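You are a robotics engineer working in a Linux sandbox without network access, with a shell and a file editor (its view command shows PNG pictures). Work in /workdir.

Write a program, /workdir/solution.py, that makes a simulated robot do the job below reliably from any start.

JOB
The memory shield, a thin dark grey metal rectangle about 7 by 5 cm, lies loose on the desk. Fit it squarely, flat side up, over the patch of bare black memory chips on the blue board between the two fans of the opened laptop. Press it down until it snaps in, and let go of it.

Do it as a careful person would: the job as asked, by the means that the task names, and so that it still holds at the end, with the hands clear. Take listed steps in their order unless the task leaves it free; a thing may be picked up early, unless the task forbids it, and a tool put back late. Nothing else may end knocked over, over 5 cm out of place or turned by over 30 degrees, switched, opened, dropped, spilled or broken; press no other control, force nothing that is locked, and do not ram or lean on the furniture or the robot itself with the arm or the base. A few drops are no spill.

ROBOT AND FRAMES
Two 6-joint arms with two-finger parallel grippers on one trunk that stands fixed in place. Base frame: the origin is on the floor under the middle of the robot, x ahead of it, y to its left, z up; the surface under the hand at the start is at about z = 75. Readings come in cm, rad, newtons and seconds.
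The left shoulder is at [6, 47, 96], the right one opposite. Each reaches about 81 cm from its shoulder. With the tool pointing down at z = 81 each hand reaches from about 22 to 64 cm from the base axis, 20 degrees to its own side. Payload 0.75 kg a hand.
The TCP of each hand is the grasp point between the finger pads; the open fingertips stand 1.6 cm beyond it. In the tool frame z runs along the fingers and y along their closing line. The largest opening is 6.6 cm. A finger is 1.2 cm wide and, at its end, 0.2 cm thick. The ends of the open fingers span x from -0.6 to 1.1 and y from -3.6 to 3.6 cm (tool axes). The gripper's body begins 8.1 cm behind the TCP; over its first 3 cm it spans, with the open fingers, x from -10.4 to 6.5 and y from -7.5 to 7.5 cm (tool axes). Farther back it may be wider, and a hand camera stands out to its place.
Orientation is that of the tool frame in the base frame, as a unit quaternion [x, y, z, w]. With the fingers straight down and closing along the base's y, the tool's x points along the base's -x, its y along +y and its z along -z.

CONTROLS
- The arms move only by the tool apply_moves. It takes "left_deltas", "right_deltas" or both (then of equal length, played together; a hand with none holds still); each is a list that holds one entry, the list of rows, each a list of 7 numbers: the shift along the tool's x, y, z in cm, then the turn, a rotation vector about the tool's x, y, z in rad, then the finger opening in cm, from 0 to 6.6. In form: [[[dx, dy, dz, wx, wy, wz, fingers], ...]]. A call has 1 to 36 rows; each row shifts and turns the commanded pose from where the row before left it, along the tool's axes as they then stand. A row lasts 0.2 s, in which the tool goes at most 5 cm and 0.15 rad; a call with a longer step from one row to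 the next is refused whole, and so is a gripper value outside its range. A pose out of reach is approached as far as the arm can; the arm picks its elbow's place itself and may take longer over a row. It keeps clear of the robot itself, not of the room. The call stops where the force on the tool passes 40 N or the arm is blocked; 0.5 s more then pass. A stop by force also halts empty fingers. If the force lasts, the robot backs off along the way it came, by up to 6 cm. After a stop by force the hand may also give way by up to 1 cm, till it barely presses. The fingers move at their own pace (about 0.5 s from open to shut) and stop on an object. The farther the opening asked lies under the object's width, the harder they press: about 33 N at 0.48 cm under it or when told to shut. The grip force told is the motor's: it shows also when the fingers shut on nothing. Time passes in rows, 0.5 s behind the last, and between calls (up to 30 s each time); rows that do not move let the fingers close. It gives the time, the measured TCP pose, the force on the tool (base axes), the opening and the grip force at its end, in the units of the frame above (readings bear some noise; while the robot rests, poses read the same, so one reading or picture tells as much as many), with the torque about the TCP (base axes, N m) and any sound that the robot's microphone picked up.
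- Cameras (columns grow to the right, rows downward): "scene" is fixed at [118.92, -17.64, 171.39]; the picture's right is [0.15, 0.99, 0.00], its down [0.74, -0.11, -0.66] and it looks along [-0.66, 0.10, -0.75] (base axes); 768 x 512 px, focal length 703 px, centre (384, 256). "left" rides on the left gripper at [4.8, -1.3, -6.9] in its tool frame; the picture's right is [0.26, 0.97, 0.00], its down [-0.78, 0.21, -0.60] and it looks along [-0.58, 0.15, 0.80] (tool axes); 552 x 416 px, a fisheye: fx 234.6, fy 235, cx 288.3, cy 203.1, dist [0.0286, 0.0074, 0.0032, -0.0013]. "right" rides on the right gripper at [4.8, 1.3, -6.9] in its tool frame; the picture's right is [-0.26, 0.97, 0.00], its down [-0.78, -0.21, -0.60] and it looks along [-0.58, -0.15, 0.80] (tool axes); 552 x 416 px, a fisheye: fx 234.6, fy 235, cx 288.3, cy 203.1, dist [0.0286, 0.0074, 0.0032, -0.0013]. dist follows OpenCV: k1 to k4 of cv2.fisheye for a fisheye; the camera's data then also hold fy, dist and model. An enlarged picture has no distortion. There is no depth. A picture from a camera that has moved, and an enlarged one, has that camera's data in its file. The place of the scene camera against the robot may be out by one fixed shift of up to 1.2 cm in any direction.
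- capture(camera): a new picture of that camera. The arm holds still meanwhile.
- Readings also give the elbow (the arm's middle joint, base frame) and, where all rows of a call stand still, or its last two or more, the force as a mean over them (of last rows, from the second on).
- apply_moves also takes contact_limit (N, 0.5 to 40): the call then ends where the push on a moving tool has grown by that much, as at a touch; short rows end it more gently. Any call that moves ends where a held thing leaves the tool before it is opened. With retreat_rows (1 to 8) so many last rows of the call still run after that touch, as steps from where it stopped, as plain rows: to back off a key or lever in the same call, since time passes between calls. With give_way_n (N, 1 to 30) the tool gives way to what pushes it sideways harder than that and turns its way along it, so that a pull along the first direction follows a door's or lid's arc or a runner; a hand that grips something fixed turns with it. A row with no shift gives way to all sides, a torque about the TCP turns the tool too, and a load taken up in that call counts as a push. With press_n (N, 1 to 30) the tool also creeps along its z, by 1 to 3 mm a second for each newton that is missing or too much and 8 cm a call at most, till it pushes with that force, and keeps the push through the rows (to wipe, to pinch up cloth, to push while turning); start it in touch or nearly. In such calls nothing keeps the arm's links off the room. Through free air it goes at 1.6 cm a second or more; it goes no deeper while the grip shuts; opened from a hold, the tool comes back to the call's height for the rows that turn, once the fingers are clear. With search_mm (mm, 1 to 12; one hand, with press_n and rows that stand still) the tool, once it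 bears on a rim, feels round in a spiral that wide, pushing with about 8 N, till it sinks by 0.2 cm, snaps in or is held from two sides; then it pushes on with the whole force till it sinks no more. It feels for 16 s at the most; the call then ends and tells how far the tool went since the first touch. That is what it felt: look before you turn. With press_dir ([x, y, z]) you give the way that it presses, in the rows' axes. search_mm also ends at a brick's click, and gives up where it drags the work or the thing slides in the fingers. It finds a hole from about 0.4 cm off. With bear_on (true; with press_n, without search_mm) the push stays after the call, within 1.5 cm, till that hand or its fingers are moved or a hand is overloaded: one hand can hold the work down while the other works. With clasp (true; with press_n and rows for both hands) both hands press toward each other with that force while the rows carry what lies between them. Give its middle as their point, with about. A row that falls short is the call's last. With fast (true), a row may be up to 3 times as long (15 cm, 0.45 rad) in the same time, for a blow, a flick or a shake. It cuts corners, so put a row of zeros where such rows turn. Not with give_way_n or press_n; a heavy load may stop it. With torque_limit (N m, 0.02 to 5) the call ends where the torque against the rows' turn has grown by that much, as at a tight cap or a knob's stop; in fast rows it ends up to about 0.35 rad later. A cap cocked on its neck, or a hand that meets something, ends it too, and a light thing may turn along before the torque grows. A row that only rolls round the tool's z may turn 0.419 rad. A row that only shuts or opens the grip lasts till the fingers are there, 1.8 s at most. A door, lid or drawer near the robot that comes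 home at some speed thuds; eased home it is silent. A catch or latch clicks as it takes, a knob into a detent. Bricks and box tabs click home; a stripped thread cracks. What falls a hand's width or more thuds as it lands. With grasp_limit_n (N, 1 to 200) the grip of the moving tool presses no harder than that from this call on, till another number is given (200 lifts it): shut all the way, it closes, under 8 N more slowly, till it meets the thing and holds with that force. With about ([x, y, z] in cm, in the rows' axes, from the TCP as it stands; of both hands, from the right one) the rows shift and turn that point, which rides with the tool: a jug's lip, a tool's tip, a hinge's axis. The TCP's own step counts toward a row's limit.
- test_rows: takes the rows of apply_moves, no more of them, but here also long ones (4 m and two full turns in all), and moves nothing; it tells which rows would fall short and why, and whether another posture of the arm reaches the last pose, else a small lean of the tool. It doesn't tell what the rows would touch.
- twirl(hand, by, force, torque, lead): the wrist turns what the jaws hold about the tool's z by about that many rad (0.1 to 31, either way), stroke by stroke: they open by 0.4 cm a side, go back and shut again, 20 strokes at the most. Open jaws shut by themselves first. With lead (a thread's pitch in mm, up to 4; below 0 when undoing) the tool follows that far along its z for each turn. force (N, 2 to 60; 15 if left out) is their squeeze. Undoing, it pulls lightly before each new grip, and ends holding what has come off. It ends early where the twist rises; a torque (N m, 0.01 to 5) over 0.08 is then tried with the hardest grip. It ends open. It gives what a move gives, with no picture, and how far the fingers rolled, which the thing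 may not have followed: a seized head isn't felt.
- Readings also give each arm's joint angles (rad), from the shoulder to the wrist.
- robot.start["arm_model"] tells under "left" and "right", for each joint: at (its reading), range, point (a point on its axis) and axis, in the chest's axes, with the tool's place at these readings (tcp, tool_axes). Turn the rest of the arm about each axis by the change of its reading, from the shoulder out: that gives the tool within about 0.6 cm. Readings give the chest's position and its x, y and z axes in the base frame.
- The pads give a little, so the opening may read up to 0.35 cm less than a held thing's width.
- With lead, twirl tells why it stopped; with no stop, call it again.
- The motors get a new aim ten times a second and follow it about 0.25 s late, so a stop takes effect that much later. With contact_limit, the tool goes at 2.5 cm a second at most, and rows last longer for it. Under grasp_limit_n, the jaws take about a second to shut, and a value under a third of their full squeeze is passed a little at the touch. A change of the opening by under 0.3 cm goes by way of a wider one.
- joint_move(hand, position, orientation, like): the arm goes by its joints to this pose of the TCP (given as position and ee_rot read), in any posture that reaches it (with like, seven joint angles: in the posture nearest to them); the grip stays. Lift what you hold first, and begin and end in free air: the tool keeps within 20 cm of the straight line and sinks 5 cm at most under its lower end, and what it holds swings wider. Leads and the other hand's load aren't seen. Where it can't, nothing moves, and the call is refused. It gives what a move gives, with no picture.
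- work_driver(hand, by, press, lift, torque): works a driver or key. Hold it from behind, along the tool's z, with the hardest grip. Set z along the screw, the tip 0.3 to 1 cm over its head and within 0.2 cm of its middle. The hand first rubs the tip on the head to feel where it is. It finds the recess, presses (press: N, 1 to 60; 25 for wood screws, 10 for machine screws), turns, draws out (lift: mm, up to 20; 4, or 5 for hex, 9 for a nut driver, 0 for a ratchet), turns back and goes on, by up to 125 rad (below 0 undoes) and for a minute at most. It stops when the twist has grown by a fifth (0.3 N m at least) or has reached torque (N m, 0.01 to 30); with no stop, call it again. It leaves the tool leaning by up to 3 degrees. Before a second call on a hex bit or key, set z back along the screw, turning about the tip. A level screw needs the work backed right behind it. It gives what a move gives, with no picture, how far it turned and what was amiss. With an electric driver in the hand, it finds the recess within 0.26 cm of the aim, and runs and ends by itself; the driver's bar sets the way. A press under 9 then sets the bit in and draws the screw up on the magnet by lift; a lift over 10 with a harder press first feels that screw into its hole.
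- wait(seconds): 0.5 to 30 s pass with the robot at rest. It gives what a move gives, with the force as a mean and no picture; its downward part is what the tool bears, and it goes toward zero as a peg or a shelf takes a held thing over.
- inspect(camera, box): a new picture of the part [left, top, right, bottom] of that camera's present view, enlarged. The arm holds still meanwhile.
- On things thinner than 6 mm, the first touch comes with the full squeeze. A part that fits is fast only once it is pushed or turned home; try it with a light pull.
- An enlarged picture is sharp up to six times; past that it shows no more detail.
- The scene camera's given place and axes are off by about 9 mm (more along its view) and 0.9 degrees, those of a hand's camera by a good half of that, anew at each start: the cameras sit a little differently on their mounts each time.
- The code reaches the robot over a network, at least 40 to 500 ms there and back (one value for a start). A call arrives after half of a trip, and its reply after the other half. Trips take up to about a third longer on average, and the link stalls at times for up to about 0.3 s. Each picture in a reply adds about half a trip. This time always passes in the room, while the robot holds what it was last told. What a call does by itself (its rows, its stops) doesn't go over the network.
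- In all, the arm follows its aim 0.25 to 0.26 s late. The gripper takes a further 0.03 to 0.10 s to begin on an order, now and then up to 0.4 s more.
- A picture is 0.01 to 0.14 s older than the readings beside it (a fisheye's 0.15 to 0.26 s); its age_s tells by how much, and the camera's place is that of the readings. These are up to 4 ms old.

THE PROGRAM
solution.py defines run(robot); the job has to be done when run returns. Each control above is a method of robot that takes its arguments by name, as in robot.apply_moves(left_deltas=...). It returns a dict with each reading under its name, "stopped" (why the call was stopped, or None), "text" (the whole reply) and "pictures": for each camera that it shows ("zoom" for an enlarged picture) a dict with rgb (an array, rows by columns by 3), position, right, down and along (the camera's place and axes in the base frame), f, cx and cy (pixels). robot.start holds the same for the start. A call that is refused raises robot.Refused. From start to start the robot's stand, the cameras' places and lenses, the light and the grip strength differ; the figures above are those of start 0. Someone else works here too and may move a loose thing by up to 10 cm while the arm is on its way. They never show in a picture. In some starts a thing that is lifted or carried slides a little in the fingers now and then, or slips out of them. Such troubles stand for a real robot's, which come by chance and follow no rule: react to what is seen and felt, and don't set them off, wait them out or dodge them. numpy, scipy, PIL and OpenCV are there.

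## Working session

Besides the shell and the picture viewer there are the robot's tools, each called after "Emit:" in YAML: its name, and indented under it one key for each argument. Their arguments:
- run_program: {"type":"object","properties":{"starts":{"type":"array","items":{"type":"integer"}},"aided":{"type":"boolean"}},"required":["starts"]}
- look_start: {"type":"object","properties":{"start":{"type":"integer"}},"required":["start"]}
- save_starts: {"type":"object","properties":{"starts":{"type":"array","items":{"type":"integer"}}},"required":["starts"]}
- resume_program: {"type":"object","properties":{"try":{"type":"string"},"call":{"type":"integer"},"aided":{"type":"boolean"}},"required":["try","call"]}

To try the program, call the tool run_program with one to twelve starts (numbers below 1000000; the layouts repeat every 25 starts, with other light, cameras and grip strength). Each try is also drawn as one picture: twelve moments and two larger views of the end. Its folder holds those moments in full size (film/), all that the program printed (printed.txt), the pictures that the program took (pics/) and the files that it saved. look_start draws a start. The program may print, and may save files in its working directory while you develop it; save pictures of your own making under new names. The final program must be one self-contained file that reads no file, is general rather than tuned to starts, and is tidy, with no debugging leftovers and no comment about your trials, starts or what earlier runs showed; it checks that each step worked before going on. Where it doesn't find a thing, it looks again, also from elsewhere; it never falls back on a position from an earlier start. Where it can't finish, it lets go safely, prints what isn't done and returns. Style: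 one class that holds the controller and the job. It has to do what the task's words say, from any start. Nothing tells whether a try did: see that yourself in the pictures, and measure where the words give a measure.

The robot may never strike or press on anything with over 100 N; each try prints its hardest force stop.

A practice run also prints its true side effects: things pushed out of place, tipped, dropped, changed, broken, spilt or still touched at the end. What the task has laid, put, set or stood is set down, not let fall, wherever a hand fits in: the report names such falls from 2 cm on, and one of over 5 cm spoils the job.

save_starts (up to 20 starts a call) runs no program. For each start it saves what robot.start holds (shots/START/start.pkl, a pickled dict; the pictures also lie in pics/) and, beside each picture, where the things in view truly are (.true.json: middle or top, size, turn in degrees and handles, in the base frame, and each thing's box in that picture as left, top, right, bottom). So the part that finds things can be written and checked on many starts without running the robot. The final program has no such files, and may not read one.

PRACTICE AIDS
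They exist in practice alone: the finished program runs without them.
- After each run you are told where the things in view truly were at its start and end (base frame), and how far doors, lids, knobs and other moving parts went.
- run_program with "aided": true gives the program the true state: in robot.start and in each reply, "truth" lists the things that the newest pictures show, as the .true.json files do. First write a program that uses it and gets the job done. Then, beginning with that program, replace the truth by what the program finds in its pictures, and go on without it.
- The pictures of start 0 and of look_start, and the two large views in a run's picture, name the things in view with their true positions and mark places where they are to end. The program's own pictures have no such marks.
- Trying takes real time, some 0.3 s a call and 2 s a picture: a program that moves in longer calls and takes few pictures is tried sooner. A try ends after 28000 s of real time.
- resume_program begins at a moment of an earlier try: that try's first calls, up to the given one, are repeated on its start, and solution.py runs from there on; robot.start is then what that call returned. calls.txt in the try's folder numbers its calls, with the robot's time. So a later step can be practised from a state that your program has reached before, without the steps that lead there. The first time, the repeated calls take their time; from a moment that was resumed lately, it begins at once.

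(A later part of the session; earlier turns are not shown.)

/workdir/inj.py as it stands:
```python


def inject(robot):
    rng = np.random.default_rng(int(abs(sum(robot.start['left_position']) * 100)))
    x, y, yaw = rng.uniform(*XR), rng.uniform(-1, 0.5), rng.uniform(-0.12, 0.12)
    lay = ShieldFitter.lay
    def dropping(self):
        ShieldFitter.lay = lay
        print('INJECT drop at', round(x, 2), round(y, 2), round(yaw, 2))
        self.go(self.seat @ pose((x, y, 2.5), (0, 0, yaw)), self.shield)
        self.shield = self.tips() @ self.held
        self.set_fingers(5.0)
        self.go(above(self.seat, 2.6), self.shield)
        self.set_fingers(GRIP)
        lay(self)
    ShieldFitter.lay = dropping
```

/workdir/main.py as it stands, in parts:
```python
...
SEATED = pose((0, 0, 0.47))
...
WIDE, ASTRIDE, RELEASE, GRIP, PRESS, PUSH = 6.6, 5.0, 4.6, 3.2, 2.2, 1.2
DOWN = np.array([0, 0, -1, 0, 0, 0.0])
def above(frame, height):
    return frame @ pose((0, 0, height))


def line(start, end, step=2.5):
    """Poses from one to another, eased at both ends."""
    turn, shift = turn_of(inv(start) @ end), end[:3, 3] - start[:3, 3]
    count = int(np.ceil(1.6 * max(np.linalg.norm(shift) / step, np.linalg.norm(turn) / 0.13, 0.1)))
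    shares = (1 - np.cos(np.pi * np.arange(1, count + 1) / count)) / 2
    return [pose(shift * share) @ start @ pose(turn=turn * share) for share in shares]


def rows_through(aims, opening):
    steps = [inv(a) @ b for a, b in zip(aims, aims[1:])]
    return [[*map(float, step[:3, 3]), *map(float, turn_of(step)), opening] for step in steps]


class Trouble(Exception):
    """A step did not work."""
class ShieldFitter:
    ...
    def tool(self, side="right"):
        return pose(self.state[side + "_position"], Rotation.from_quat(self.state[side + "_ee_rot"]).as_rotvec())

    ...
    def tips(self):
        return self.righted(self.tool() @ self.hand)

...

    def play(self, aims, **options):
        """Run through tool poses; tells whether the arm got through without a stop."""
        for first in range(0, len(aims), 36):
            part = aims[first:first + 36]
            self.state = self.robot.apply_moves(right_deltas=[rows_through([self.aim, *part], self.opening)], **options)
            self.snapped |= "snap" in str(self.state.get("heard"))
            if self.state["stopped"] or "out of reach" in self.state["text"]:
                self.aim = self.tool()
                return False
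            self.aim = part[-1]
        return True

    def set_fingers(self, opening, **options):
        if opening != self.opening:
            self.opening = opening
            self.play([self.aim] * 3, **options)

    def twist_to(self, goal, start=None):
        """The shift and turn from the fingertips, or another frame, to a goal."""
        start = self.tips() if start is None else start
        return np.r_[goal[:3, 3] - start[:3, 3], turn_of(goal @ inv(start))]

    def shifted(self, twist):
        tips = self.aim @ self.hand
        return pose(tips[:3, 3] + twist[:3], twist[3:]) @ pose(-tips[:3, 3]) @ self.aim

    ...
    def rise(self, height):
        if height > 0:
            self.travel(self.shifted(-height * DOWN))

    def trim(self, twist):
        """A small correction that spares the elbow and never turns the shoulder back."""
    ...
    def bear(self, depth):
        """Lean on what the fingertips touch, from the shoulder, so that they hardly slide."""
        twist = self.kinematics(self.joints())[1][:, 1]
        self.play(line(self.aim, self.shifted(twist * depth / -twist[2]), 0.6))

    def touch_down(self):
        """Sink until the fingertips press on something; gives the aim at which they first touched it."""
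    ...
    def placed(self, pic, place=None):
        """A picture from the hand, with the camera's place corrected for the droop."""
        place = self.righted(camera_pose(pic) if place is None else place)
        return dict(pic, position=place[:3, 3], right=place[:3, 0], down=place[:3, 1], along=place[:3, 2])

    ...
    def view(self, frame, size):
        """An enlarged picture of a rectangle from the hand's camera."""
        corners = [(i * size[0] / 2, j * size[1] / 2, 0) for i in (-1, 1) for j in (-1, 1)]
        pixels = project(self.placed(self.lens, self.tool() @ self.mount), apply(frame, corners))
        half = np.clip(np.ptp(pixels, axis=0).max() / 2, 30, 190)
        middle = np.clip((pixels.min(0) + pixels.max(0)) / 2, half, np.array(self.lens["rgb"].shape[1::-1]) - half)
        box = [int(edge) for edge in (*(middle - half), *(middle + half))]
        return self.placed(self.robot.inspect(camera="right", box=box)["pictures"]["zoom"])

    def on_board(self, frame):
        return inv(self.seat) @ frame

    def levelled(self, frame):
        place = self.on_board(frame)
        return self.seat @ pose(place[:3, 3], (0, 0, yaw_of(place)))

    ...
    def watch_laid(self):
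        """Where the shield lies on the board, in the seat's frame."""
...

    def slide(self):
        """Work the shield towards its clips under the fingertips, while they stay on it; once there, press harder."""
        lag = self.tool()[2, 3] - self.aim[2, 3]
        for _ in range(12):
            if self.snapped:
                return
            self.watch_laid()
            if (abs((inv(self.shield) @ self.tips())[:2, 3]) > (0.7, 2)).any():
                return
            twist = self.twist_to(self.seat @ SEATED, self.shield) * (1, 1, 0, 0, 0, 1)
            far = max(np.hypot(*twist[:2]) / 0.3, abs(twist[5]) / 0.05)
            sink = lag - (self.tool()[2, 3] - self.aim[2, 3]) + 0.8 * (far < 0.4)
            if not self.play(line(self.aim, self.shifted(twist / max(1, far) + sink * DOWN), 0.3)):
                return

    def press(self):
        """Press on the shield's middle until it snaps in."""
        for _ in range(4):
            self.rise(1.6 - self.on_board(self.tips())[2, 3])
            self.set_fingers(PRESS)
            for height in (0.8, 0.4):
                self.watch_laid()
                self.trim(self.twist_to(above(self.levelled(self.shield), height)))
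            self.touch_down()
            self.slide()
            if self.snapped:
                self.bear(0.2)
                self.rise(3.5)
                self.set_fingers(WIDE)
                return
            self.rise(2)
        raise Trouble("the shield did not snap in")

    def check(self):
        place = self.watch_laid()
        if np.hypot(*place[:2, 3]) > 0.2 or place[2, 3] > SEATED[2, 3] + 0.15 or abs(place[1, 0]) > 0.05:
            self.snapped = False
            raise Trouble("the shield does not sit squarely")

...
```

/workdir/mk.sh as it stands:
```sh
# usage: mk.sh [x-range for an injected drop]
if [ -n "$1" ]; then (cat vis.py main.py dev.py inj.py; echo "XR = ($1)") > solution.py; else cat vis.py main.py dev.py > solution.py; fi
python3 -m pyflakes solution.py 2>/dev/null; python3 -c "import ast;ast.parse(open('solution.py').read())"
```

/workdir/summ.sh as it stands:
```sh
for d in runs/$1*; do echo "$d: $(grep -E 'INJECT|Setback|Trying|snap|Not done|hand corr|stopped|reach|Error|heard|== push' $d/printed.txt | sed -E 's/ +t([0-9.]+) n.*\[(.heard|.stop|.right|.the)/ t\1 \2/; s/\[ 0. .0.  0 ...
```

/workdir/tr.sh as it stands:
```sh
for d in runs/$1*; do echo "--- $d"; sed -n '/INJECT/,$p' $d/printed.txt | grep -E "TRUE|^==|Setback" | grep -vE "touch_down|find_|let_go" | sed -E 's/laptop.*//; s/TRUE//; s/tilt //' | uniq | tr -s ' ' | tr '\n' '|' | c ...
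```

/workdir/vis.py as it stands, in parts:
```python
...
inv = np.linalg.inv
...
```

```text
                                                                                                                                                                                                                                                                                                                                                                                                                                                                                                                                                                                                                                                                                                                                                                                                                                                                                                                                                                                                                                                                                                                                                                                                                                                                                                                                                                                                                                                                                                                                                                                                                                                                                                                                                                                                                                                                                                                                                                                                                                                                                                                                                                                                                                                                                                                                                                                                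                                                                                                                                                                                                end

start 22: the program ran to its end; ended at 117 s after 80 calls; force stops 0; side effects: none; picture: runs/026_start22/film.png
truly, at the start (base frame, cm): opened laptop middle [51.9, -2.0, 76.1], turned 90.0 degrees; right laptop fan middle [45.0, 10.7, 76.4], turned to -0.0 degrees (shut 0.0, open 360.0); left laptop fan middle [45.1, -10.8, 76.4], turned to -0.0 degrees (shut 0.0, open 360.0); memory shield middle [35.0, -2.0, 75.2], turned -90.0 degrees; wireless card middle [49.1, -11.7, 76.2], turned 90.0 degrees; opened laptop's lid middle [52.0, -2.0, 75.2], turned to -0.0 degrees (shut 0.0, open 130.0); laptop battery middle [39.7, -39.4, 75.3], turned -166.0 degrees; touchpad module middle [58.8, -0.1, 76.0], turned 90.0 degrees; drive's plug middle [44.7, -47.1, 75.4], turned -180.0 degrees; hinge cover middle [72.3, 18.5, 75.3], turned -85.0 degrees; drive lead middle [55.1, -47.2, 75.4]; adapter's barrel plug middle [50.3, -53.1, 78.5], turned 0.0 degrees; USB cable middle [58.7, -47.2, 76.8]; grey parts tray middle [69.4, -34.5, 75.9], turned -90.0 degrees; adapter lead middle [39.6, -58.7, 78.5]; screwdriver's swivel cap middle [75.0, 0.7, 75.9], turned to -0.0 degrees (shut 0.0, open 360.0)
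truly, at the end (base frame, cm): opened laptop middle [51.9, -2.0, 76.1], turned 90.0 degrees; left laptop fan middle [45.1, -10.8, 76.4], turned to -0.0 degrees (shut 0.0, open 360.0); memory shield middle [43.7, -1.0, 76.3], turned -90.0 degrees; wireless card middle [49.1, -11.7, 76.2], turned 90.0 degrees; opened laptop's lid middle [52.0, -2.0, 75.2], turned to -0.0 degrees (shut 0.0, open 130.0); right laptop fan middle [45.0, 10.7, 76.4], turned to -0.0 degrees (shut 0.0, open 360.0); touchpad module middle [58.9, -0.1, 76.0], turned 90.0 degrees; laptop battery middle [39.7, -39.4, 75.3], turned -166.0 degrees; precision screwdriver middle [75.0, -6.5, 75.9], turned -90.0 degrees; drive's plug middle [44.7, -47.1, 75.4], turned -180.0 degrees; screwdriver's swivel cap middle [75.0, 0.7, 75.9], turned to -0.0 degrees (shut 0.0, open 360.0); grey parts tray middle [69.4, -34.5, 75.9], turned -90.0 degrees
truly, parts that move: right laptop fan turns from 0 (shut) to 360 (open) degrees: -0 at the start, -0 to -0 on the way, -0 at the end; left laptop fan turns from 0 (shut) to 360 (open) degrees: -0 at the start, -0 to -0 on the way, -0 at the end; opened laptop's lid turns from 0 (shut) to 130 (open) degrees: -0 at the start, -0 to -0 on the way, -0 at the end; screwdriver's swivel cap turns from 0 (shut) to 360 (open) degrees: -0 at the start, -0 to -0 on the way, -0 at the end; tweezers leaf turns from 0 (shut) to 4 (open) degrees: -0 at the start, -0 to -0 on the way, -0 at the end
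                                                                                                                                                                                                                                                                                                                                                                                                                                                                                                                                                                                                                                                                                                                                                                                                                                                                                                                                                                                                                                                                                                                                                                                                                                                                                                                                                                                                                                                                                                                                                                                                                                                                                                                                                                                                                                                                                                                                                                                                                                                                                                                                                                                                                                                                                                                                                                                                                                                                                                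                                                                                                end
```

```bash
cd /workdir && bash summ.sh 026 | cut -c1-400; bash tr.sh 026 700
```

```text
runs/026_start0:   hand corr [ 0.03 -0.   -1.23]|INJECT drop at -0.62 0.42 0.01|Setback: the shield is not between the fingers.|  hand corr [ 0.03 -0.   -1.23]| t156.4 'heard: snap']|OK| last  [0.01 0.02 0.52][-0.  0.  0.] tips/s lay 12
runs/026_start1:   hand corr [ 0.26 -0.    0.31]|INJECT drop at -0.31 0.43 -0.12| t51.4 'stopped in row 5 (right hand): the held thing left the tool; the commanded pose is now the measured on|Setback: the arm was stopped (stopped in row 5 (right hand): the held thing left the tool; the commanded pose |  hand corr [ 0.26 -0.    0.31]| t122.1 'heard: snap']|OK| last  [-0.    0.02  0.52][ 0.1 -0.2  0
runs/026_start18:   hand corr [ 0.78 -0.   -1.98]|INJECT drop at -0.35 -0.1 -0.03|Setback: the shield is not between the fingers.| t97.7 'heard: snap']| t101.5 'heard: pop']|OK| last  [0.06 0.05 0.53][ 0.1 -0.1  2.5] tip lay 3
runs/026_start19:   hand corr [-0.07 -0.    0.51]|INJECT drop at -0.32 0.07 -0.02|Setback: the shield is not between the fingers.|  hand corr [-0.07 -0.    0.51]| t125.5 'heard: snap']|OK| last  [0.02 0.04 0.52][ 0.1 -0.2  0.2] tip lay 10
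runs/026_start20:   hand corr [-0.72 -0.   -1.01]|INJECT drop at -0.97 -0.46 0.12|Setback: the shield is not between the fingers.|  hand corr [-0.72 -0.   -1.01]| t139.6 'heard: snap']|OK| last  [0.03 0.04 0.53][ 0.1 -0.3  0.4] tip lay 10
runs/026_start22:   hand corr [-0.7 -0.  -0.4]|INJECT drop at 0.41 -0.76 -0.01|Setback: the shield is not between the fingers.| t104.7 'heard: snap']|OK| last  [0.01 0.05 0.53][ 0.1 -0.4  0.5] tip lay 3
runs/026_start3:   hand corr [-0.14 -0.   -0.26]|INJECT drop at 0.46 -0.04 0.06|Setback: the shield is not between the fingers.| t96.7 'heard: snap']|OK| last  [0.01 0.03 0.51][ 0.1 -0.1  1.3] tip lay 3
runs/026_start4:   hand corr [-0.23 -0.    0.39]|INJECT drop at -0.47 -0.88 0.09|Setback: the shield is not between the fingers.|  hand corr [-0.23 -0.    0.39]| t134.6 'heard: snap']|OK| last  [0.01 0.02 0.51][ 0.1 -0.2  0.2] tip lay 11
--- runs/026_start0
== lay| [-0.9 0.3 0.5] -90.0 8 |Setback: the shield is not between the fingers.| [-0.9 0.3 0.5] -90.0 8 |== pick| [-0.9 0.3 0.5] -90.0 8 | [-0.9 0.2 2.1] -89.0 7 |== lay| [-0.1 0.2 2.7] -90.0 1 | [-0.2 -0.2 1.2] -90.0 1 | [0.2 0.1 1.1] -90.0 0 | [0.1 0. 0.9] -90.0 1 | [0. 0. 0.9] -90.0 1 | [0. 0. 0.4] -90.0 0 |== press| [0. 0. 0.4] -90.0 0 |== check| [0. 0. 0.2] -90.0 0 |

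--- runs/026_start1
Setback: the arm was stopped (stopped in row 5 (right hand): the held thing left the tool; the commanded pose is now the measured one).| [-7. -1. -0.9] -88.0 0 |== pick| [-7. -1. -0.9] -88.0 0 | [-7.1 -1.4 0.8] -89.0 1 |== lay| [-0.4 0.1 2.4] -90.0 1 | [ 0. -0.1 1.4] -90.0 1 | [0. 0. 0.9] -90.0 1 | [-0.1 0. 0.4] -90.0 0 |== press| [-0.1 0. 0.4] -90.0 0 |== check| [0. 0. 0.2] -90.0 0 |

--- runs/026_start18
== lay| [0.3 0. 0.2] -87.0 0 |Setback: the shield is not between the fingers.| [0.3 0. 0.2] -87.0 0 |== press| [0.3 0. 0.2] -87.0 0 | [0.4 0.1 0.2] -87.0 0 | [0.4 0.2 0.2] -87.0 0 | [0.3 0.2 0.2] -87.0 0 | [0.2 0.2 0.2] -87.0 0 |== check| [0.1 0.1 0.2] -88.0 0 |

--- runs/026_start19
== lay| [-0.7 0. 0.5] -90.0 7 |Setback: the shield is not between the fingers.| [-0.7 0. 0.5] -90.0 7 |== pick| [-0.7 0. 0.5] -90.0 7 | [-0.7 -0.2 2.3] -90.0 5 |== lay| [ 0.1 -0.1 2.5] -90.0 2 | [ 0. -0.1 1.2] -90.0 2 | [0. 0. 0.8] -90.0 2 | [0. 0. 0.4] -90.0 0 |== press| [0. 0. 0.4] -90.0 0 |== check| [0. 0. 0.2] -90.0 0 |

--- runs/026_start20
== lay| [-1.5 -0.3 0.6] -84.0 8 |Setback: the shield is not between the fingers.| [-1.5 -0.3 0.6] -84.0 8 |== pick| [-1.5 -0.3 0.6] -84.0 8 | [-1.5 -0.7 2.4] -83.0 3 |== lay| [ 0. -0.3 2.3] -90.0 2 | [0. 0.1 1.2] -90.0 2 | [0. 0.1 0.9] -90.0 2 | [0. 0. 0.4] -90.0 0 |== press| [0. 0. 0.4] -90.0 0 |== check| [0. 0. 0.2] -90.0 0 |

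--- runs/026_start22
== lay| [-0.1 -0.8 0.2] -90.0 0 |Setback: the shield is not between the fingers.| [-0.1 -0.8 0.2] -90.0 0 |== press| [-0.1 -0.8 0.2] -90.0 0 | [ 0. -0.6 0.2] -90.0 0 | [ 0.1 -0.5 0.2] -90.0 0 | [ 0.1 -0.4 0.2] -90.0 0 | [ 0.2 -0.4 0.2] -90.0 0 | [ 0.2 -0.3 0.2] -90.0 0 | [ 0.1 -0.2 0.2] -90.0 0 |== check| [0. 0. 0.2] -90.0 0 |

--- runs/026_start3
== lay| [0. 0. 0.4] -89.0 0 |Setback: the shield is not between the fingers.| [0. 0. 0.4] -89.0 0 |== press| [0. 0. 0.4] -89.0 0 |== check| [0. 0. 0.2] -89.0 0 |

--- runs/026_start4
== lay| [-0.7 -0.8 0.5] -87.0 7 |Setback: the shield is not between the fingers.| [-0.7 -0.8 0.5] -87.0 7 |== pick| [-0.7 -0.8 0.5] -87.0 7 | [-0.7 -0.9 0.5] -87.0 7 | [-0.6 -1.1 2.1] -89.0 4 |== lay| [0. 0. 2.6] -90.0 1 | [0.1 0.1 1.4] -90.0 1 | [-0.1 0.1 1. ] -90.0 1 | [-0.1 0.1 0.8] -90.0 1 | [-0.1 0. 0.4] -90.0 0 |== press| [-0.1 0. 0.4] -90.0 0 |== check| [-0.1 0. 0.2] -90.0 0 |
```

```bash
cd /workdir && sed -n '/== press/,$p' runs/026_start18/printed.txt | grep -v -E "fit_|search_" | cut -c1-190 | tail -42; grep -l "pop" runs/*/printed.txt; cat runs/*/printed.txt | grep -o "heard: [a-z ,]*" | sort | uniq -c
```

```text
== press
   t73.6 n3 lag [-0.01  0.05 -0.32] at [43.92, -1.84, 82.88] F [5.8, 4.7, 4.3] w 2.19 0.0 
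      TRUE [0.3 0.  0.2] -87.0 tilt 0 laptop [51.9, -2.0, 76.1]
  shield/seat [0.31 0.02 0.54][ 0.1 -0.3  3.2] tips/shield [ 0.01 -0.08  4.12][-0.7  1.1 -0. ] tipz 4.66
   t77.0 n8 lag [-0.02  0.18 -0.43] at [43.97, -1.86, 79.72] F [-10.8, -13.9, 2.8] w 2.19 0.1 
      TRUE [0.3 0.  0.2] -87.0 tilt 0 laptop [51.9, -2.0, 76.1]
  shield/seat [0.32 0.02 0.5 ][ 0.1 -0.   3.2] tips/shield [ 0.   -0.08  0.97][-1.5  1.3  0.2] tipz 1.47
   t79.5 n3 lag [-0.09  0.19 -0.32] at [44.03, -1.79, 79.06] F [-5.5, -6.9, 3.5] w 2.19 0.1 
== touch_down
   t80.5 n2 lag [-0.13  0.15 -0.52] at [44.07, -1.75, 79.01] F [-9.5, -10.5, 4.6] w 2.19 0.0 
   t81.5 n2 lag [-0.14  0.06 -0.6 ] at [44.08, -1.66, 78.84] F [-7.0, -7.8, 5.1] w 2.19 0.0 
   t82.5 n2 lag [-0.2   0.06 -0.65] at [44.14, -1.66, 78.64] F [-10.6, -12.4, 5.4] w 2.19 0.1 
   t83.5 n2 lag [-0.2   0.04 -0.87] at [44.15, -1.64, 78.62] F [-10.4, -11.6, 6.7] w 2.18 0.0 
   t84.5 n2 lag [-0.23  0.02 -1.1 ] at [44.18, -1.61, 78.6] F [-14.7, -14.0, 8.9] w 2.17 0.1 
   t85.5 n2 lag [-0.31 -0.12 -1.36] at [44.26, -1.47, 78.61] F [-6.8, -6.9, 10.3] w 2.18 0.1 
   t86.4 n2 lag [-0.33 -0.15 -1.59] at [44.28, -1.44, 78.59] F [-9.2, -12.6, 11.3] w 2.18 0.0 
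      TRUE [0.4 0.1 0.2] -87.0 tilt 0 laptop [51.9, -2.0, 76.1]
  shield/seat [0.37 0.11 0.47][0.1 0.1 3.4] tips/shield [ 0.26  0.29 -0.11][-0.8  0.6  0.2] tipz 0.36
   t88.7 n2 lag [-0.76 -0.31 -1.56] at [44.38, -1.32, 78.56] F [14.6, 11.4, 13.7] w 2.19 0.0 
      TRUE [0.4 0.2 0.2] -87.0 tilt 0 laptop [51.9, -2.0, 76.1]
  shield/seat [0.42 0.18 0.47][0.1 0.5 3.4] tips/shield [ 0.33  0.36 -0.11][-0.3 -0.2 -1.7] tipz 0.36
   t90.9 n2 lag [-1.08 -0.38 -1.6 ] at [44.39, -1.33, 78.57] F [18.2, 16.0, 10.6] w 2.18 0.1 
      TRUE [0.4 0.2 0.2] -87.0 tilt 0 laptop [51.9, -2.0, 76.1]
  shield/seat [0.46 0.25 0.47][0.1 0.1 3. ] tips/shield [ 0.35  0.34 -0.1 ][ 0.2 -0.4 -3.7] tipz 0.37
   t93.1 n2 lag [-1.2  -0.34 -1.59] at [44.22, -1.48, 78.57] F [19.9, 18.6, 9.6] w 2.07 0.0 
      TRUE [0.3 0.2 0.2] -87.0 tilt 0 laptop [51.9, -2.0, 76.1]
  shield/seat [0.38 0.22 0.47][ 0.1 -0.1  2.9] tips/shield [ 0.28  0.24 -0.09][ 0.8 -0.6 -5.3] tipz 0.38
   t95.4 n2 lag [-1.22 -0.26 -1.58] at [43.95, -1.67, 78.56] F [17.2, 14.6, 9.8] w 2.13 0.0 
      TRUE [0.2 0.2 0.2] -87.0 tilt 0 laptop [51.9, -2.0, 76.1]
  shield/seat [0.26 0.15 0.48][0.  1.1 2.8] tips/shield [ 0.15  0.11 -0.09][ 0.9 -2.  -7.6] tipz 0.38
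   t97.7 n2 lag [-1.34 -0.22 -1.61] at [43.77, -1.81, 78.58] F [13.8, 9.6, 11.5] w 2.12 0.0 ['heard: snap']
   t98.5 n1 lag [-1.38 -0.26 -1.81] at [43.77, -1.81, 78.58] F [14.1, 11.3, 11.8] w 2.1 0.1 
   t101.5 n12 lag [-0.14  0.01 -0.42] at [42.53, -2.08, 80.69] F [-15.6, -17.8, 1.3] w 2.19 0.1 ['heard: pop']
   t103.1 n3 lag [-0.14 -0.01 -0.41] at [42.53, -2.06, 80.68] F [-6.1, -7.0, 3.3] w 6.57 0.2 
== check
      TRUE [0.1 0.1 0.2] -88.0 tilt 0 laptop [51.9, -2.0, 76.1]
  shield/seat [0.06 0.05 0.53][ 0.1 -0.1  2.5] tips/shield [-1.04 -0.25  1.96][-0.5  0.5 -9.7] tipz 2.48
The shield is snapped in over the memory chips.
== let_go
   t105.7 n4 lag [0.28 0.33 2.41] at [42.91, -1.41, 83.72] F [1.0, -0.8, -8.9] w 6.57 0.1 
   t109.7 n17 lag [ 0.04  0.07 -0.44] at [37.15, -11.15, 93.57] F [-9.7, -8.9, -0.9] w 6.57 0.1 
                                                                                                                                                                                              
runs/026_start18/printed.txt
      1 heard: pop
     58 heard: snap
```

```bash
cd /workdir && sed -n '/== pick/,/Setback/p' runs/026_start1/printed.txt | grep -v -E "fit_|search_" | cut -c1-190 | sed -n '14,30p'
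```

```text
   t37.4 n2 lag [-0.15 -0.21 -0.68] at [30.27, -2.34, 77.57] F [0.0, 0.7, 5.5] w 6.6 0.1 
   t38.4 n2 lag [-0.14 -0.23 -0.67] at [30.26, -2.32, 77.31] F [1.0, 2.0, 5.5] w 6.6 0.1 
   t39.4 n2 lag [-0.17 -0.21 -0.72] at [30.29, -2.34, 77.12] F [-0.2, 0.9, 5.4] w 6.6 0.0 
   t40.3 n2 lag [-0.17 -0.19 -0.66] at [30.29, -2.36, 76.81] F [0.5, 1.3, 7.3] w 6.6 0.1 
   t41.3 n2 lag [-0.2  -0.19 -0.9 ] at [30.32, -2.36, 76.8] F [-1.0, -1.4, 10.7] w 6.55 0.0 
   t42.3 n2 lag [-0.22 -0.22 -1.17] at [30.34, -2.33, 76.82] F [0.3, -0.6, 14.5] w 6.52 0.0 
   t43.2 n2 lag [-0.23 -0.23 -1.41] at [30.35, -2.32, 76.82] F [-2.9, -3.7, 17.4] w 6.49 0.0 
   t44.2 n2 lag [-0.26 -0.24 -1.65] at [30.38, -2.31, 76.81] F [-10.8, -18.1, 20.7] w 6.47 0.1 
   t45.0 n1 lag [-0.32 -0.38 -1.07] at [30.36, -2.31, 76.82] F [-0.7, 0.5, 13.4] w 6.48 0.1 
      TRUE [-8.7 -1.  -0.9] -90.0 tilt 0 laptop [46.9, -2.0, 76.1]
  shield/seat [-8.53 -1.34 -0.53][ 0.4  0.2 -0.7] tips/shield [-0.04  0.03 -0.72][-0.3 -0.1 -0.2] tipz -1.25
   t47.2 n3 lag [-0.65 -0.24 -1.06] at [30.69, -2.45, 76.81] F [0.5, -1.6, 9.3] w 3.86 19.2 
   t49.8 n10 lag [-0.27 -0.12 -0.61] at [30.31, -2.57, 78.66] F [-1.8, -4.3, 3.5] w 3.86 19.1 
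      TRUE [-8.5 -1.1  1. ] -90.0 tilt 1 laptop [46.9, -2.0, 76.1]
  shield/seat [-8.36 -1.39  1.4 ][-0.3 -0.1 -0.5] tips/shield [-0.27 -0.19 -0.82][-0.3  0.3 -0.1] tipz 0.58
  hand corr [ 0.26 -0.    0.31][ 0. -0.  0.]
INJECT drop at -0.31 0.43 -0.12
```

```bash
cd /workdir && python3 - <<'E'
s=open('main.py').read()
def rep(a,b):
    global s
    assert s.count(a)==1,(a,s.count(a))
    s=s.replace(a,b)
rep('''            self.state = self.robot.apply_moves(right_deltas=[rows_through([self.aim, *part], self.opening)], **options)
            self.snapped |= "snap" in str(self.state.get("heard"))
''','''            rows = rows_through([self.aim, *part], self.opening)
            self.state = self.listen(self.robot.apply_moves(right_deltas=[rows], **options))
''')
rep('''    def play(self, aims''','''    def listen(self, reply):
        """Note the sound of the shield snapping into its clips or popping out of them."""
        heard = str(reply.get("heard"))
        if "snap" in heard or "pop" in heard:
            self.snapped = heard.rfind("snap") > heard.rfind("pop")
        return reply

    def play(self, aims''')
rep('''self.placed(self.robot.inspect(camera="right", box=box)["pictures"]["zoom"])''','''self.placed(self.listen(self.robot.inspect(camera="right", box=box))["pictures"]["zoom"])''')
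a=s.index('    def slide('); b=s.index('    def check(')
s=s[:a]+'''    def slide(self):
        """Work the shield towards its clips under the fingertips, while they stay on it; once there, press harder."""
        load = self.aim @ inv(self.tool())
        for _ in range(12):
            self.watch_laid()
            if self.snapped or (abs((inv(self.shield) @ self.tips())[:2, 3]) > (0.7, 2)).any():
                break
            twist = self.twist_to(self.seat @ SEATED, self.shield) * (1, 1, 0, 0, 0, 1)
            far = max(np.hypot(*twist[:2]) / 0.3, abs(twist[5]) / 0.05)
            sink = (self.aim - load @ self.tool())[2, 3] + 0.8 * (far < 0.4)
            if not self.play(line(self.aim, self.shifted(twist / max(1, far) + sink * DOWN), 0.3)):
                return
        self.play(line(self.aim, load @ self.tool(), 0.6))

    def press(self):
        """Press on the shield's middle until it snaps in and stays in when the fingers lift."""
        for _ in range(4):
            self.rise(1.6 - self.on_board(self.tips())[2, 3])
            self.set_fingers(PRESS)
            for height in (0.8, 0.4):
                self.watch_laid()
                self.trim(self.twist_to(above(self.levelled(self.shield), height)))
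            self.touch_down()
            if not self.snapped:
                self.slide()
            if self.snapped:
                self.bear(0.2)
            self.rise(3)
            if self.snapped:
                self.set_fingers(WIDE)
                return
        raise Trouble("the shield did not snap in")

'''+s[b:]
open('main.py','w').write(s)
s=open('inj.py').read()
open('inj.py','w').write(s)
E
bash mk.sh "-0.35,0.9"
```

```text
(no output)
```

Emit:
run_program:
  starts: [18,22,0,1,5,8]
  aided: true

```text
start 18: the program ran to its end; ended at 117 s after 77 calls; force stops 0; side effects: none; picture: runs/027_start18/film.png
truly, at the start (base frame, cm): opened laptop middle [51.9, -2.0, 76.1], turned 90.0 degrees; right laptop fan middle [45.0, 10.7, 76.4], turned to -0.0 degrees (shut 0.0, open 360.0); left laptop fan middle [45.1, -10.8, 76.4], turned to -0.0 degrees (shut 0.0, open 360.0); wireless card middle [49.1, -11.7, 76.2], turned 90.0 degrees; memory shield middle [35.0, -2.0, 75.2], turned -90.0 degrees; opened laptop's lid middle [52.0, -2.0, 75.2], turned to -0.0 degrees (shut 0.0, open 130.0); touchpad module middle [58.8, -0.1, 76.0], turned 90.0 degrees; laptop battery middle [39.7, -39.4, 75.3], turned -166.0 degrees; hinge cover middle [72.3, 18.5, 75.3], turned -85.0 degrees; drive's plug middle [44.7, -47.1, 75.4], turned -180.0 degrees; drive lead middle [55.1, -47.2, 75.4]; adapter's barrel plug middle [50.3, -53.1, 78.5], turned 0.0 degrees; USB cable middle [58.7, -47.2, 76.8]; grey parts tray middle [69.4, -34.5, 75.9], turned -90.0 degrees
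truly, at the end (base frame, cm): opened laptop middle [51.9, -2.0, 76.1], turned 90.0 degrees; left laptop fan middle [45.1, -10.8, 76.4], turned to -0.0 degrees (shut 0.0, open 360.0); wireless card middle [49.1, -11.7, 76.2], turned 90.0 degrees; memory shield middle [43.7, -1.0, 76.3], turned -91.0 degrees; opened laptop's lid middle [52.0, -2.0, 75.2], turned to -0.0 degrees (shut 0.0, open 130.0); right laptop fan middle [45.0, 10.7, 76.4], turned to -0.0 degrees (shut 0.0, open 360.0); tiny screw middle [55.3, 4.3, 75.9], turned 90.0 degrees; touchpad module middle [58.9, -0.1, 76.0], turned 90.0 degrees; laptop battery middle [39.7, -39.4, 75.3], turned -166.0 degrees; precision screwdriver middle [75.0, -6.5, 75.9], turned -90.0 degrees; drive's plug middle [44.7, -47.1, 75.4], turned -180.0 degrees; screwdriver's swivel cap middle [75.0, 0.7, 75.9], turned to -0.0 degrees (shut 0.0, open 360.0); grey parts tray middle [69.4, -34.5, 75.9], turned -90.0 degrees; drive lead middle [55.1, -47.2, 75.4]; USB cable middle [58.7, -47.2, 76.8]
truly, parts that move: right laptop fan turns from 0 (shut) to 360 (open) degrees: -0 at the start, -0 to -0 on the way, -0 at the end; left laptop fan turns from 0 (shut) to 360 (open) degrees: -0 at the start, -0 to -0 on the way, -0 at the end; opened laptop's lid turns from 0 (shut) to 130 (open) degrees: -0 at the start, -0 to -0 on the way, -0 at the end; tweezers leaf turns from 0 (shut) to 4 (open) degrees: -0 at the start, -0 to -0 on the way, -0 at the end; screwdriver's swivel cap turns from 0 (shut) to 360 (open) degrees: -0 at the start, -0 to -0 on the way, -0 at the end
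                                                                                                                                                                                                                                                                                                                                                                                                                                                                                                                                                                                                                                                                                                                                                                                                                                                                                                                                                                                                                                                                                                                                                                                                                                                                                                                                                                                                                                                                                                                                                                                                                                                                                                                                                                                                                                                                                                                                                                                                                                                                                                                                                                                                                                                                                                                                                                                                                                                                                                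                                                                                                end

start 22: the program ran to its end; ended at 126 s after 90 calls; force stops 0; side effects: none; picture: runs/027_start22/film.png
truly, at the start (base frame, cm): opened laptop middle [51.9, -2.0, 76.1], turned 90.0 degrees; right laptop fan middle [45.0, 10.7, 76.4], turned to -0.0 degrees (shut 0.0, open 360.0); left laptop fan middle [45.1, -10.8, 76.4], turned to -0.0 degrees (shut 0.0, open 360.0); memory shield middle [35.0, -2.0, 75.2], turned -90.0 degrees; wireless card middle [49.1, -11.7, 76.2], turned 90.0 degrees; opened laptop's lid middle [52.0, -2.0, 75.2], turned to -0.0 degrees (shut 0.0, open 130.0); laptop battery middle [39.7, -39.4, 75.3], turned -166.0 degrees; touchpad module middle [58.8, -0.1, 76.0], turned 90.0 degrees; drive's plug middle [44.7, -47.1, 75.4], turned -180.0 degrees; hinge cover middle [72.3, 18.5, 75.3], turned -85.0 degrees; drive lead middle [55.1, -47.2, 75.4]; adapter's barrel plug middle [50.3, -53.1, 78.5], turned 0.0 degrees; USB cable middle [58.7, -47.2, 76.8]; grey parts tray middle [69.4, -34.5, 75.9], turned -90.0 degrees; adapter lead middle [39.6, -58.7, 78.5]; screwdriver's swivel cap middle [75.0, 0.7, 75.9], turned to -0.0 degrees (shut 0.0, open 360.0)
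truly, at the end (base frame, cm): opened laptop middle [51.9, -2.0, 76.1], turned 90.0 degrees; left laptop fan middle [45.1, -10.8, 76.4], turned to 0.0 degrees (shut 0.0, open 360.0); memory shield middle [43.7, -1.0, 76.3], turned -91.0 degrees; wireless card middle [49.1, -11.7, 76.2], turned 90.0 degrees; opened laptop's lid middle [52.0, -2.0, 75.2], turned to -0.0 degrees (shut 0.0, open 130.0); right laptop fan middle [45.0, 10.7, 76.4], turned to 0.0 degrees (shut 0.0, open 360.0); touchpad module middle [58.8, -0.1, 76.0], turned 90.0 degrees; laptop battery middle [39.7, -39.4, 75.3], turned -166.0 degrees; precision screwdriver middle [75.0, -6.5, 75.9], turned -90.0 degrees; drive's plug middle [44.7, -47.1, 75.4], turned -180.0 degrees; screwdriver's swivel cap middle [75.0, 0.7, 75.9], turned to -0.0 degrees (shut 0.0, open 360.0); grey parts tray middle [69.4, -34.5, 75.9], turned -90.0 degrees; drive lead middle [55.1, -47.2, 75.4]; USB cable middle [58.7, -47.2, 76.8]
truly, parts that move: right laptop fan turns from 0 (shut) to 360 (open) degrees: -0 at the start, -0 to -0 on the way, 0 at the end; left laptop fan turns from 0 (shut) to 360 (open) degrees: -0 at the start, -0 to -0 on the way, 0 at the end; opened laptop's lid turns from 0 (shut) to 130 (open) degrees: -0 at the start, -0 to -0 on the way, -0 at the end; screwdriver's swivel cap turns from 0 (shut) to 360 (open) degrees: -0 at the start, -0 to -0 on the way, -0 at the end; tweezers leaf turns from 0 (shut) to 4 (open) degrees: -0 at the start, -0 to -0 on the way, -0 at the end
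                                                                                                                                                                                                                                                                                                                                                                                                                                                                                                                                                                                                                                                                                                                                                                                                                                                                                                                                                                                                                                                                                                                                                                                                                                                                                                                                                                                                                                                                                                                                                                                                                                                                                                                                                                                                                                                                                                                                                                                                                                                                                                                                                                                                                                                                                                                                                                                                                                                                                                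                                                                                                end

start 0: the program ran to its end; ended at 2084 s after 1438 calls; force stops 0; side effects: none; picture: runs/027_start0/film.png
truly, at the start (base frame, cm): opened laptop middle [56.9, -7.0, 76.1], turned 90.0 degrees; memory shield middle [40.0, -7.0, 75.2], turned -90.0 degrees; right laptop fan middle [50.0, 5.7, 76.4], turned to -0.0 degrees (shut 0.0, open 360.0); left laptop fan middle [50.1, -15.8, 76.4], turned to -0.0 degrees (shut 0.0, open 360.0); wireless card middle [54.1, -16.7, 76.2], turned 90.0 degrees; opened laptop's lid middle [57.0, -7.0, 75.2], turned to -0.0 degrees (shut 0.0, open 130.0); touchpad module middle [63.8, -5.1, 76.0], turned 90.0 degrees; laptop battery middle [44.7, -44.4, 75.3], turned -166.0 degrees
truly, at the end (base frame, cm): opened laptop middle [57.3, -6.7, 76.1], turned 89.0 degrees; left laptop fan middle [50.4, -15.4, 76.4], turned to 0.0 degrees (shut 0.0, open 360.0); wireless card middle [54.3, -16.4, 76.2], turned 89.0 degrees; memory shield middle [49.0, -5.5, 76.3], turned -90.0 degrees; opened laptop's lid middle [57.3, -6.7, 75.2], turned to -0.0 degrees (shut 0.0, open 130.0); right laptop fan middle [50.5, 6.1, 76.4], turned to 0.0 degrees (shut 0.0, open 360.0); touchpad module middle [64.2, -4.8, 76.0], turned 89.0 degrees; laptop battery middle [44.7, -44.4, 75.3], turned -166.0 degrees; precision screwdriver middle [80.0, -11.5, 75.9], turned -90.0 degrees; drive's plug middle [49.7, -52.1, 75.4], turned -180.0 degrees; screwdriver's swivel cap middle [80.0, -4.3, 75.9], turned to -0.0 degrees (shut 0.0, open 360.0); grey parts tray middle [74.4, -39.5, 75.9], turned -90.0 degrees; drive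 lead middle [60.1, -52.2, 75.4]; USB cable middle [63.7, -52.3, 76.8]
truly, parts that move: right laptop fan turns from 0 (shut) to 360 (open) degrees: -0 at the start, -0 to -0 on the way, 0 at the end; left laptop fan turns from 0 (shut) to 360 (open) degrees: -0 at the start, -0 to -0 on the way, 0 at the end; opened laptop's lid turns from 0 (shut) to 130 (open) degrees: -0 at the start, -0 to -0 on the way, -0 at the end; screwdriver's swivel cap turns from 0 (shut) to 360 (open) degrees: -0 at the start, -0 to -0 on the way, -0 at the end
                                                                                                                                                                                                                                                                                                                                                                                                                                                                                                                                                                                                                                                                                                                                                                                                                                                                                                                                                                                                                                                                                                                                                                                                                                                                                                                                                                                                                                                                                                                                                                                                                                                                                                                                                                                                                                                                                                                      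                                                                                                                                                                                                                                                                                                                                                                                                                                                                                                                                                                                                                                                                          end

start 1: the program ran to its end; ended at 158 s after 115 calls; force stops 0; side effects: none; picture: runs/027_start1/film.png
truly, at the start (base frame, cm): opened laptop middle [46.9, -2.0, 76.1], turned 90.0 degrees; right laptop fan middle [40.0, 10.7, 76.4], turned to -0.0 degrees (shut 0.0, open 360.0); memory shield middle [30.0, -2.0, 75.2], turned -90.0 degrees; left laptop fan middle [40.1, -10.8, 76.4], turned to -0.0 degrees (shut 0.0, open 360.0); wireless card middle [44.1, -11.7, 76.2], turned 90.0 degrees; opened laptop's lid middle [47.0, -2.0, 75.2], turned to -0.0 degrees (shut 0.0, open 130.0); touchpad module middle [53.8, -0.1, 76.0], turned 90.0 degrees; laptop battery middle [34.7, -39.4, 75.3], turned -166.0 degrees; drive's plug middle [39.7, -47.1, 75.4], turned -180.0 degrees
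truly, at the end (base frame, cm): opened laptop middle [46.9, -2.0, 76.1], turned 90.0 degrees; left laptop fan middle [40.1, -10.8, 76.4], turned to 0.0 degrees (shut 0.0, open 360.0); memory shield middle [38.6, -1.0, 76.3], turned -90.0 degrees; wireless card middle [44.0, -11.7, 76.2], turned 90.0 degrees; opened laptop's lid middle [47.0, -2.0, 75.2], turned to -0.0 degrees (shut 0.0, open 130.0); right laptop fan middle [40.0, 10.7, 76.4], turned to 0.0 degrees (shut 0.0, open 360.0); tiny screw middle [50.3, 4.3, 75.9], turned 90.0 degrees; touchpad module middle [53.8, -0.1, 76.0], turned 90.0 degrees; laptop battery middle [34.7, -39.4, 75.3], turned -166.0 degrees; drive's plug middle [39.7, -47.1, 75.4], turned -180.0 degrees; precision screwdriver middle [70.0, -6.5, 75.9], turned -90.0 degrees; screwdriver's swivel cap middle [70.0, 0.8, 75.9], turned to -0.0 degrees (shut 0.0, open 360.0); grey parts tray middle [64.4, -34.5, 75.9], turned -90.0 degrees; drive lead middle [50.1, -47.2, 75.4]; USB cable middle [53.7, -47.2, 76.8]
truly, parts that move: right laptop fan turns from 0 (shut) to 360 (open) degrees: -0 at the start, -0 to -0 on the way, 0 at the end; left laptop fan turns from 0 (shut) to 360 (open) degrees: -0 at the start, -0 to -0 on the way, 0 at the end; opened laptop's lid turns from 0 (shut) to 130 (open) degrees: -0 at the start, -0 to -0 on the way, -0 at the end; screwdriver's swivel cap turns from 0 (shut) to 360 (open) degrees: -0 at the start, -0 to -0 on the way, -0 at the end
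                                                                                                                                                                                                                                                                                                                                                                                                                                                                                                                                                                                                                                                                                                                                                                                                                                                                                                                                                                                                                                                                                                                                                                                                                                                                                                                                                                                                                                                                                                                                                                                                                                                                                                                                                                                                                                                                                                                                                                                                                                                                                                                                                                                                                                                                                                                                                                                                                                                                                                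                                                                                                end

start 5: the program ran to its end; ended at 167 s after 100 calls; force stops 0; side effects: none; picture: runs/027_start5/film.png
truly, at the start (base frame, cm): opened laptop middle [51.9, -2.0, 76.1], turned 90.0 degrees; right laptop fan middle [45.0, 10.7, 76.4], turned to -0.0 degrees (shut 0.0, open 360.0); memory shield middle [35.0, -2.0, 75.2], turned -90.0 degrees; left laptop fan middle [45.1, -10.8, 76.4], turned to -0.0 degrees (shut 0.0, open 360.0); wireless card middle [49.1, -11.7, 76.2], turned 90.0 degrees; laptop battery middle [39.7, -39.4, 75.3], turned -166.0 degrees; opened laptop's lid middle [52.0, -2.0, 75.2], turned to -0.0 degrees (shut 0.0, open 130.0); drive's plug middle [44.7, -47.1, 75.4], turned -180.0 degrees; touchpad module middle [58.8, -0.1, 76.0], turned 90.0 degrees; drive lead middle [55.1, -47.2, 75.4]; adapter's barrel plug middle [50.4, -53.1, 78.5], turned 0.0 degrees; USB cable middle [58.7, -47.2, 76.8]; grey parts tray middle [69.4, -34.5, 75.9], turned -90.0 degrees; adapter lead middle [39.6, -58.7, 78.5]; USB plug middle [69.7, -41.6, 75.3], turned -8.0 degrees; portable hard drive middle [68.5, -46.4, 76.1], turned -91.0 degrees
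truly, at the end (base frame, cm): opened laptop middle [52.0, -2.0, 76.1], turned 90.0 degrees; left laptop fan middle [45.1, -10.8, 76.4], turned to -0.0 degrees (shut 0.0, open 360.0); memory shield middle [43.7, -1.0, 76.3], turned -90.0 degrees; wireless card middle [49.1, -11.7, 76.2], turned 90.0 degrees; opened laptop's lid middle [52.0, -2.0, 75.2], turned to -0.0 degrees (shut 0.0, open 130.0); right laptop fan middle [45.0, 10.7, 76.4], turned to -0.0 degrees (shut 0.0, open 360.0); tiny screw middle [55.3, 4.3, 75.9], turned 90.0 degrees; touchpad module middle [58.9, -0.1, 76.0], turned 90.0 degrees; laptop battery middle [39.7, -39.4, 75.3], turned -166.0 degrees; precision screwdriver middle [75.0, -6.5, 75.9], turned -90.0 degrees; drive's plug middle [44.7, -47.1, 75.4], turned -180.0 degrees; screwdriver's swivel cap middle [75.0, 0.8, 75.9], turned to -0.0 degrees (shut 0.0, open 360.0); grey parts tray middle [69.4, -34.5, 75.9], turned -90.0 degrees; drive lead middle [55.1, -47.2, 75.4]
truly, parts that move: right laptop fan turns from 0 (shut) to 360 (open) degrees: -0 at the start, -0 to -0 on the way, -0 at the end; left laptop fan turns from 0 (shut) to 360 (open) degrees: -0 at the start, -0 to -0 on the way, -0 at the end; opened laptop's lid turns from 0 (shut) to 130 (open) degrees: -0 at the start, -0 to -0 on the way, -0 at the end; screwdriver's swivel cap turns from 0 (shut) to 360 (open) degrees: -0 at the start, -0 to -0 on the way, -0 at the end
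                                                                                                                                                                                                                                                                                                                                                                                                                                                                                                                                                                                                                                                                                                                                                                                                                                                                                                                                                                                                                                                                                                                                                                                                                                                                                                                                                                                                                                                                                                                                                                                                                                                                                                                                                                                                                                                                                                                                                                                                                                                                                                                                                                                                                                                                                                                                                                                                                                                                                                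                                                                                                end

start 8: the program ran to its end; ended at 155 s after 86 calls; force stops 0; side effects: none; picture: runs/027_start8/film.png
truly, at the start (base frame, cm): opened laptop middle [51.9, -2.0, 76.1], turned 90.0 degrees; right laptop fan middle [45.0, 10.7, 76.4], turned to -0.0 degrees (shut 0.0, open 360.0); left laptop fan middle [45.1, -10.8, 76.4], turned to -0.0 degrees (shut 0.0, open 360.0); memory shield middle [35.0, -2.0, 75.2], turned -90.0 degrees; wireless card middle [49.1, -11.7, 76.2], turned 90.0 degrees; opened laptop's lid middle [52.0, -2.0, 75.2], turned to -0.0 degrees (shut 0.0, open 130.0); laptop battery middle [39.7, -39.4, 75.3], turned -166.0 degrees; touchpad module middle [58.8, -0.1, 76.0], turned 90.0 degrees; drive's plug middle [44.7, -47.1, 75.4], turned -180.0 degrees; drive lead middle [55.1, -47.2, 75.4]; USB cable middle [58.7, -47.2, 76.8]; adapter's barrel plug middle [50.3, -53.1, 78.5], turned 0.0 degrees; grey parts tray middle [69.4, -34.5, 75.9], turned -90.0 degrees
truly, at the end (base frame, cm): opened laptop middle [51.9, -2.0, 76.1], turned 90.0 degrees; left laptop fan middle [45.1, -10.8, 76.4], turned to 0.0 degrees (shut 0.0, open 360.0); memory shield middle [43.7, -1.0, 76.3], turned -91.0 degrees; wireless card middle [49.1, -11.7, 76.2], turned 90.0 degrees; opened laptop's lid middle [52.0, -2.0, 75.2], turned to -0.0 degrees (shut 0.0, open 130.0); right laptop fan middle [45.0, 10.7, 76.4], turned to 0.0 degrees (shut 0.0, open 360.0); touchpad module middle [58.8, -0.1, 76.0], turned 90.0 degrees; laptop battery middle [39.7, -39.4, 75.3], turned -166.0 degrees; precision screwdriver middle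 [75.0, -6.5, 75.9], turned -90.0 degrees; drive's plug middle [44.7, -47.1, 75.4], turned -180.0 degrees; screwdriver's swivel cap middle [75.0, 0.7, 75.9], turned to -0.0 degrees (shut 0.0, open 360.0); grey parts tray middle [69.4, -34.5, 75.9], turned -90.0 degrees; drive lead middle [55.1, -47.2, 75.4]
truly, parts that move: right laptop fan turns from 0 (shut) to 360 (open) degrees: -0 at the start, -0 to -0 on the way, 0 at the end; left laptop fan turns from 0 (shut) to 360 (open) degrees: -0 at the start, -0 to -0 on the way, 0 at the end; opened laptop's lid turns from 0 (shut) to 130 (open) degrees: -0 at the start, -0 to -0 on the way, -0 at the end; screwdriver's swivel cap turns from 0 (shut) to 360 (open) degrees: -0 at the start, -0 to -0 on the way, -0 at the end
                                                                                                                                                                                                                                                                                                                                                                                                                                                                                                                                                                                                                                                                                                                                                                                                                                                                                                                                                                                                                                                                                                                                                                                                                                                                                                                                                                                                                                                                                                                                                                                                                                                                        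                                                                                                                                                                                                                                                                                                                                                                                                                                                                                                                                                                                                                                                                                                                                                                                                                                                                                                                        end
```

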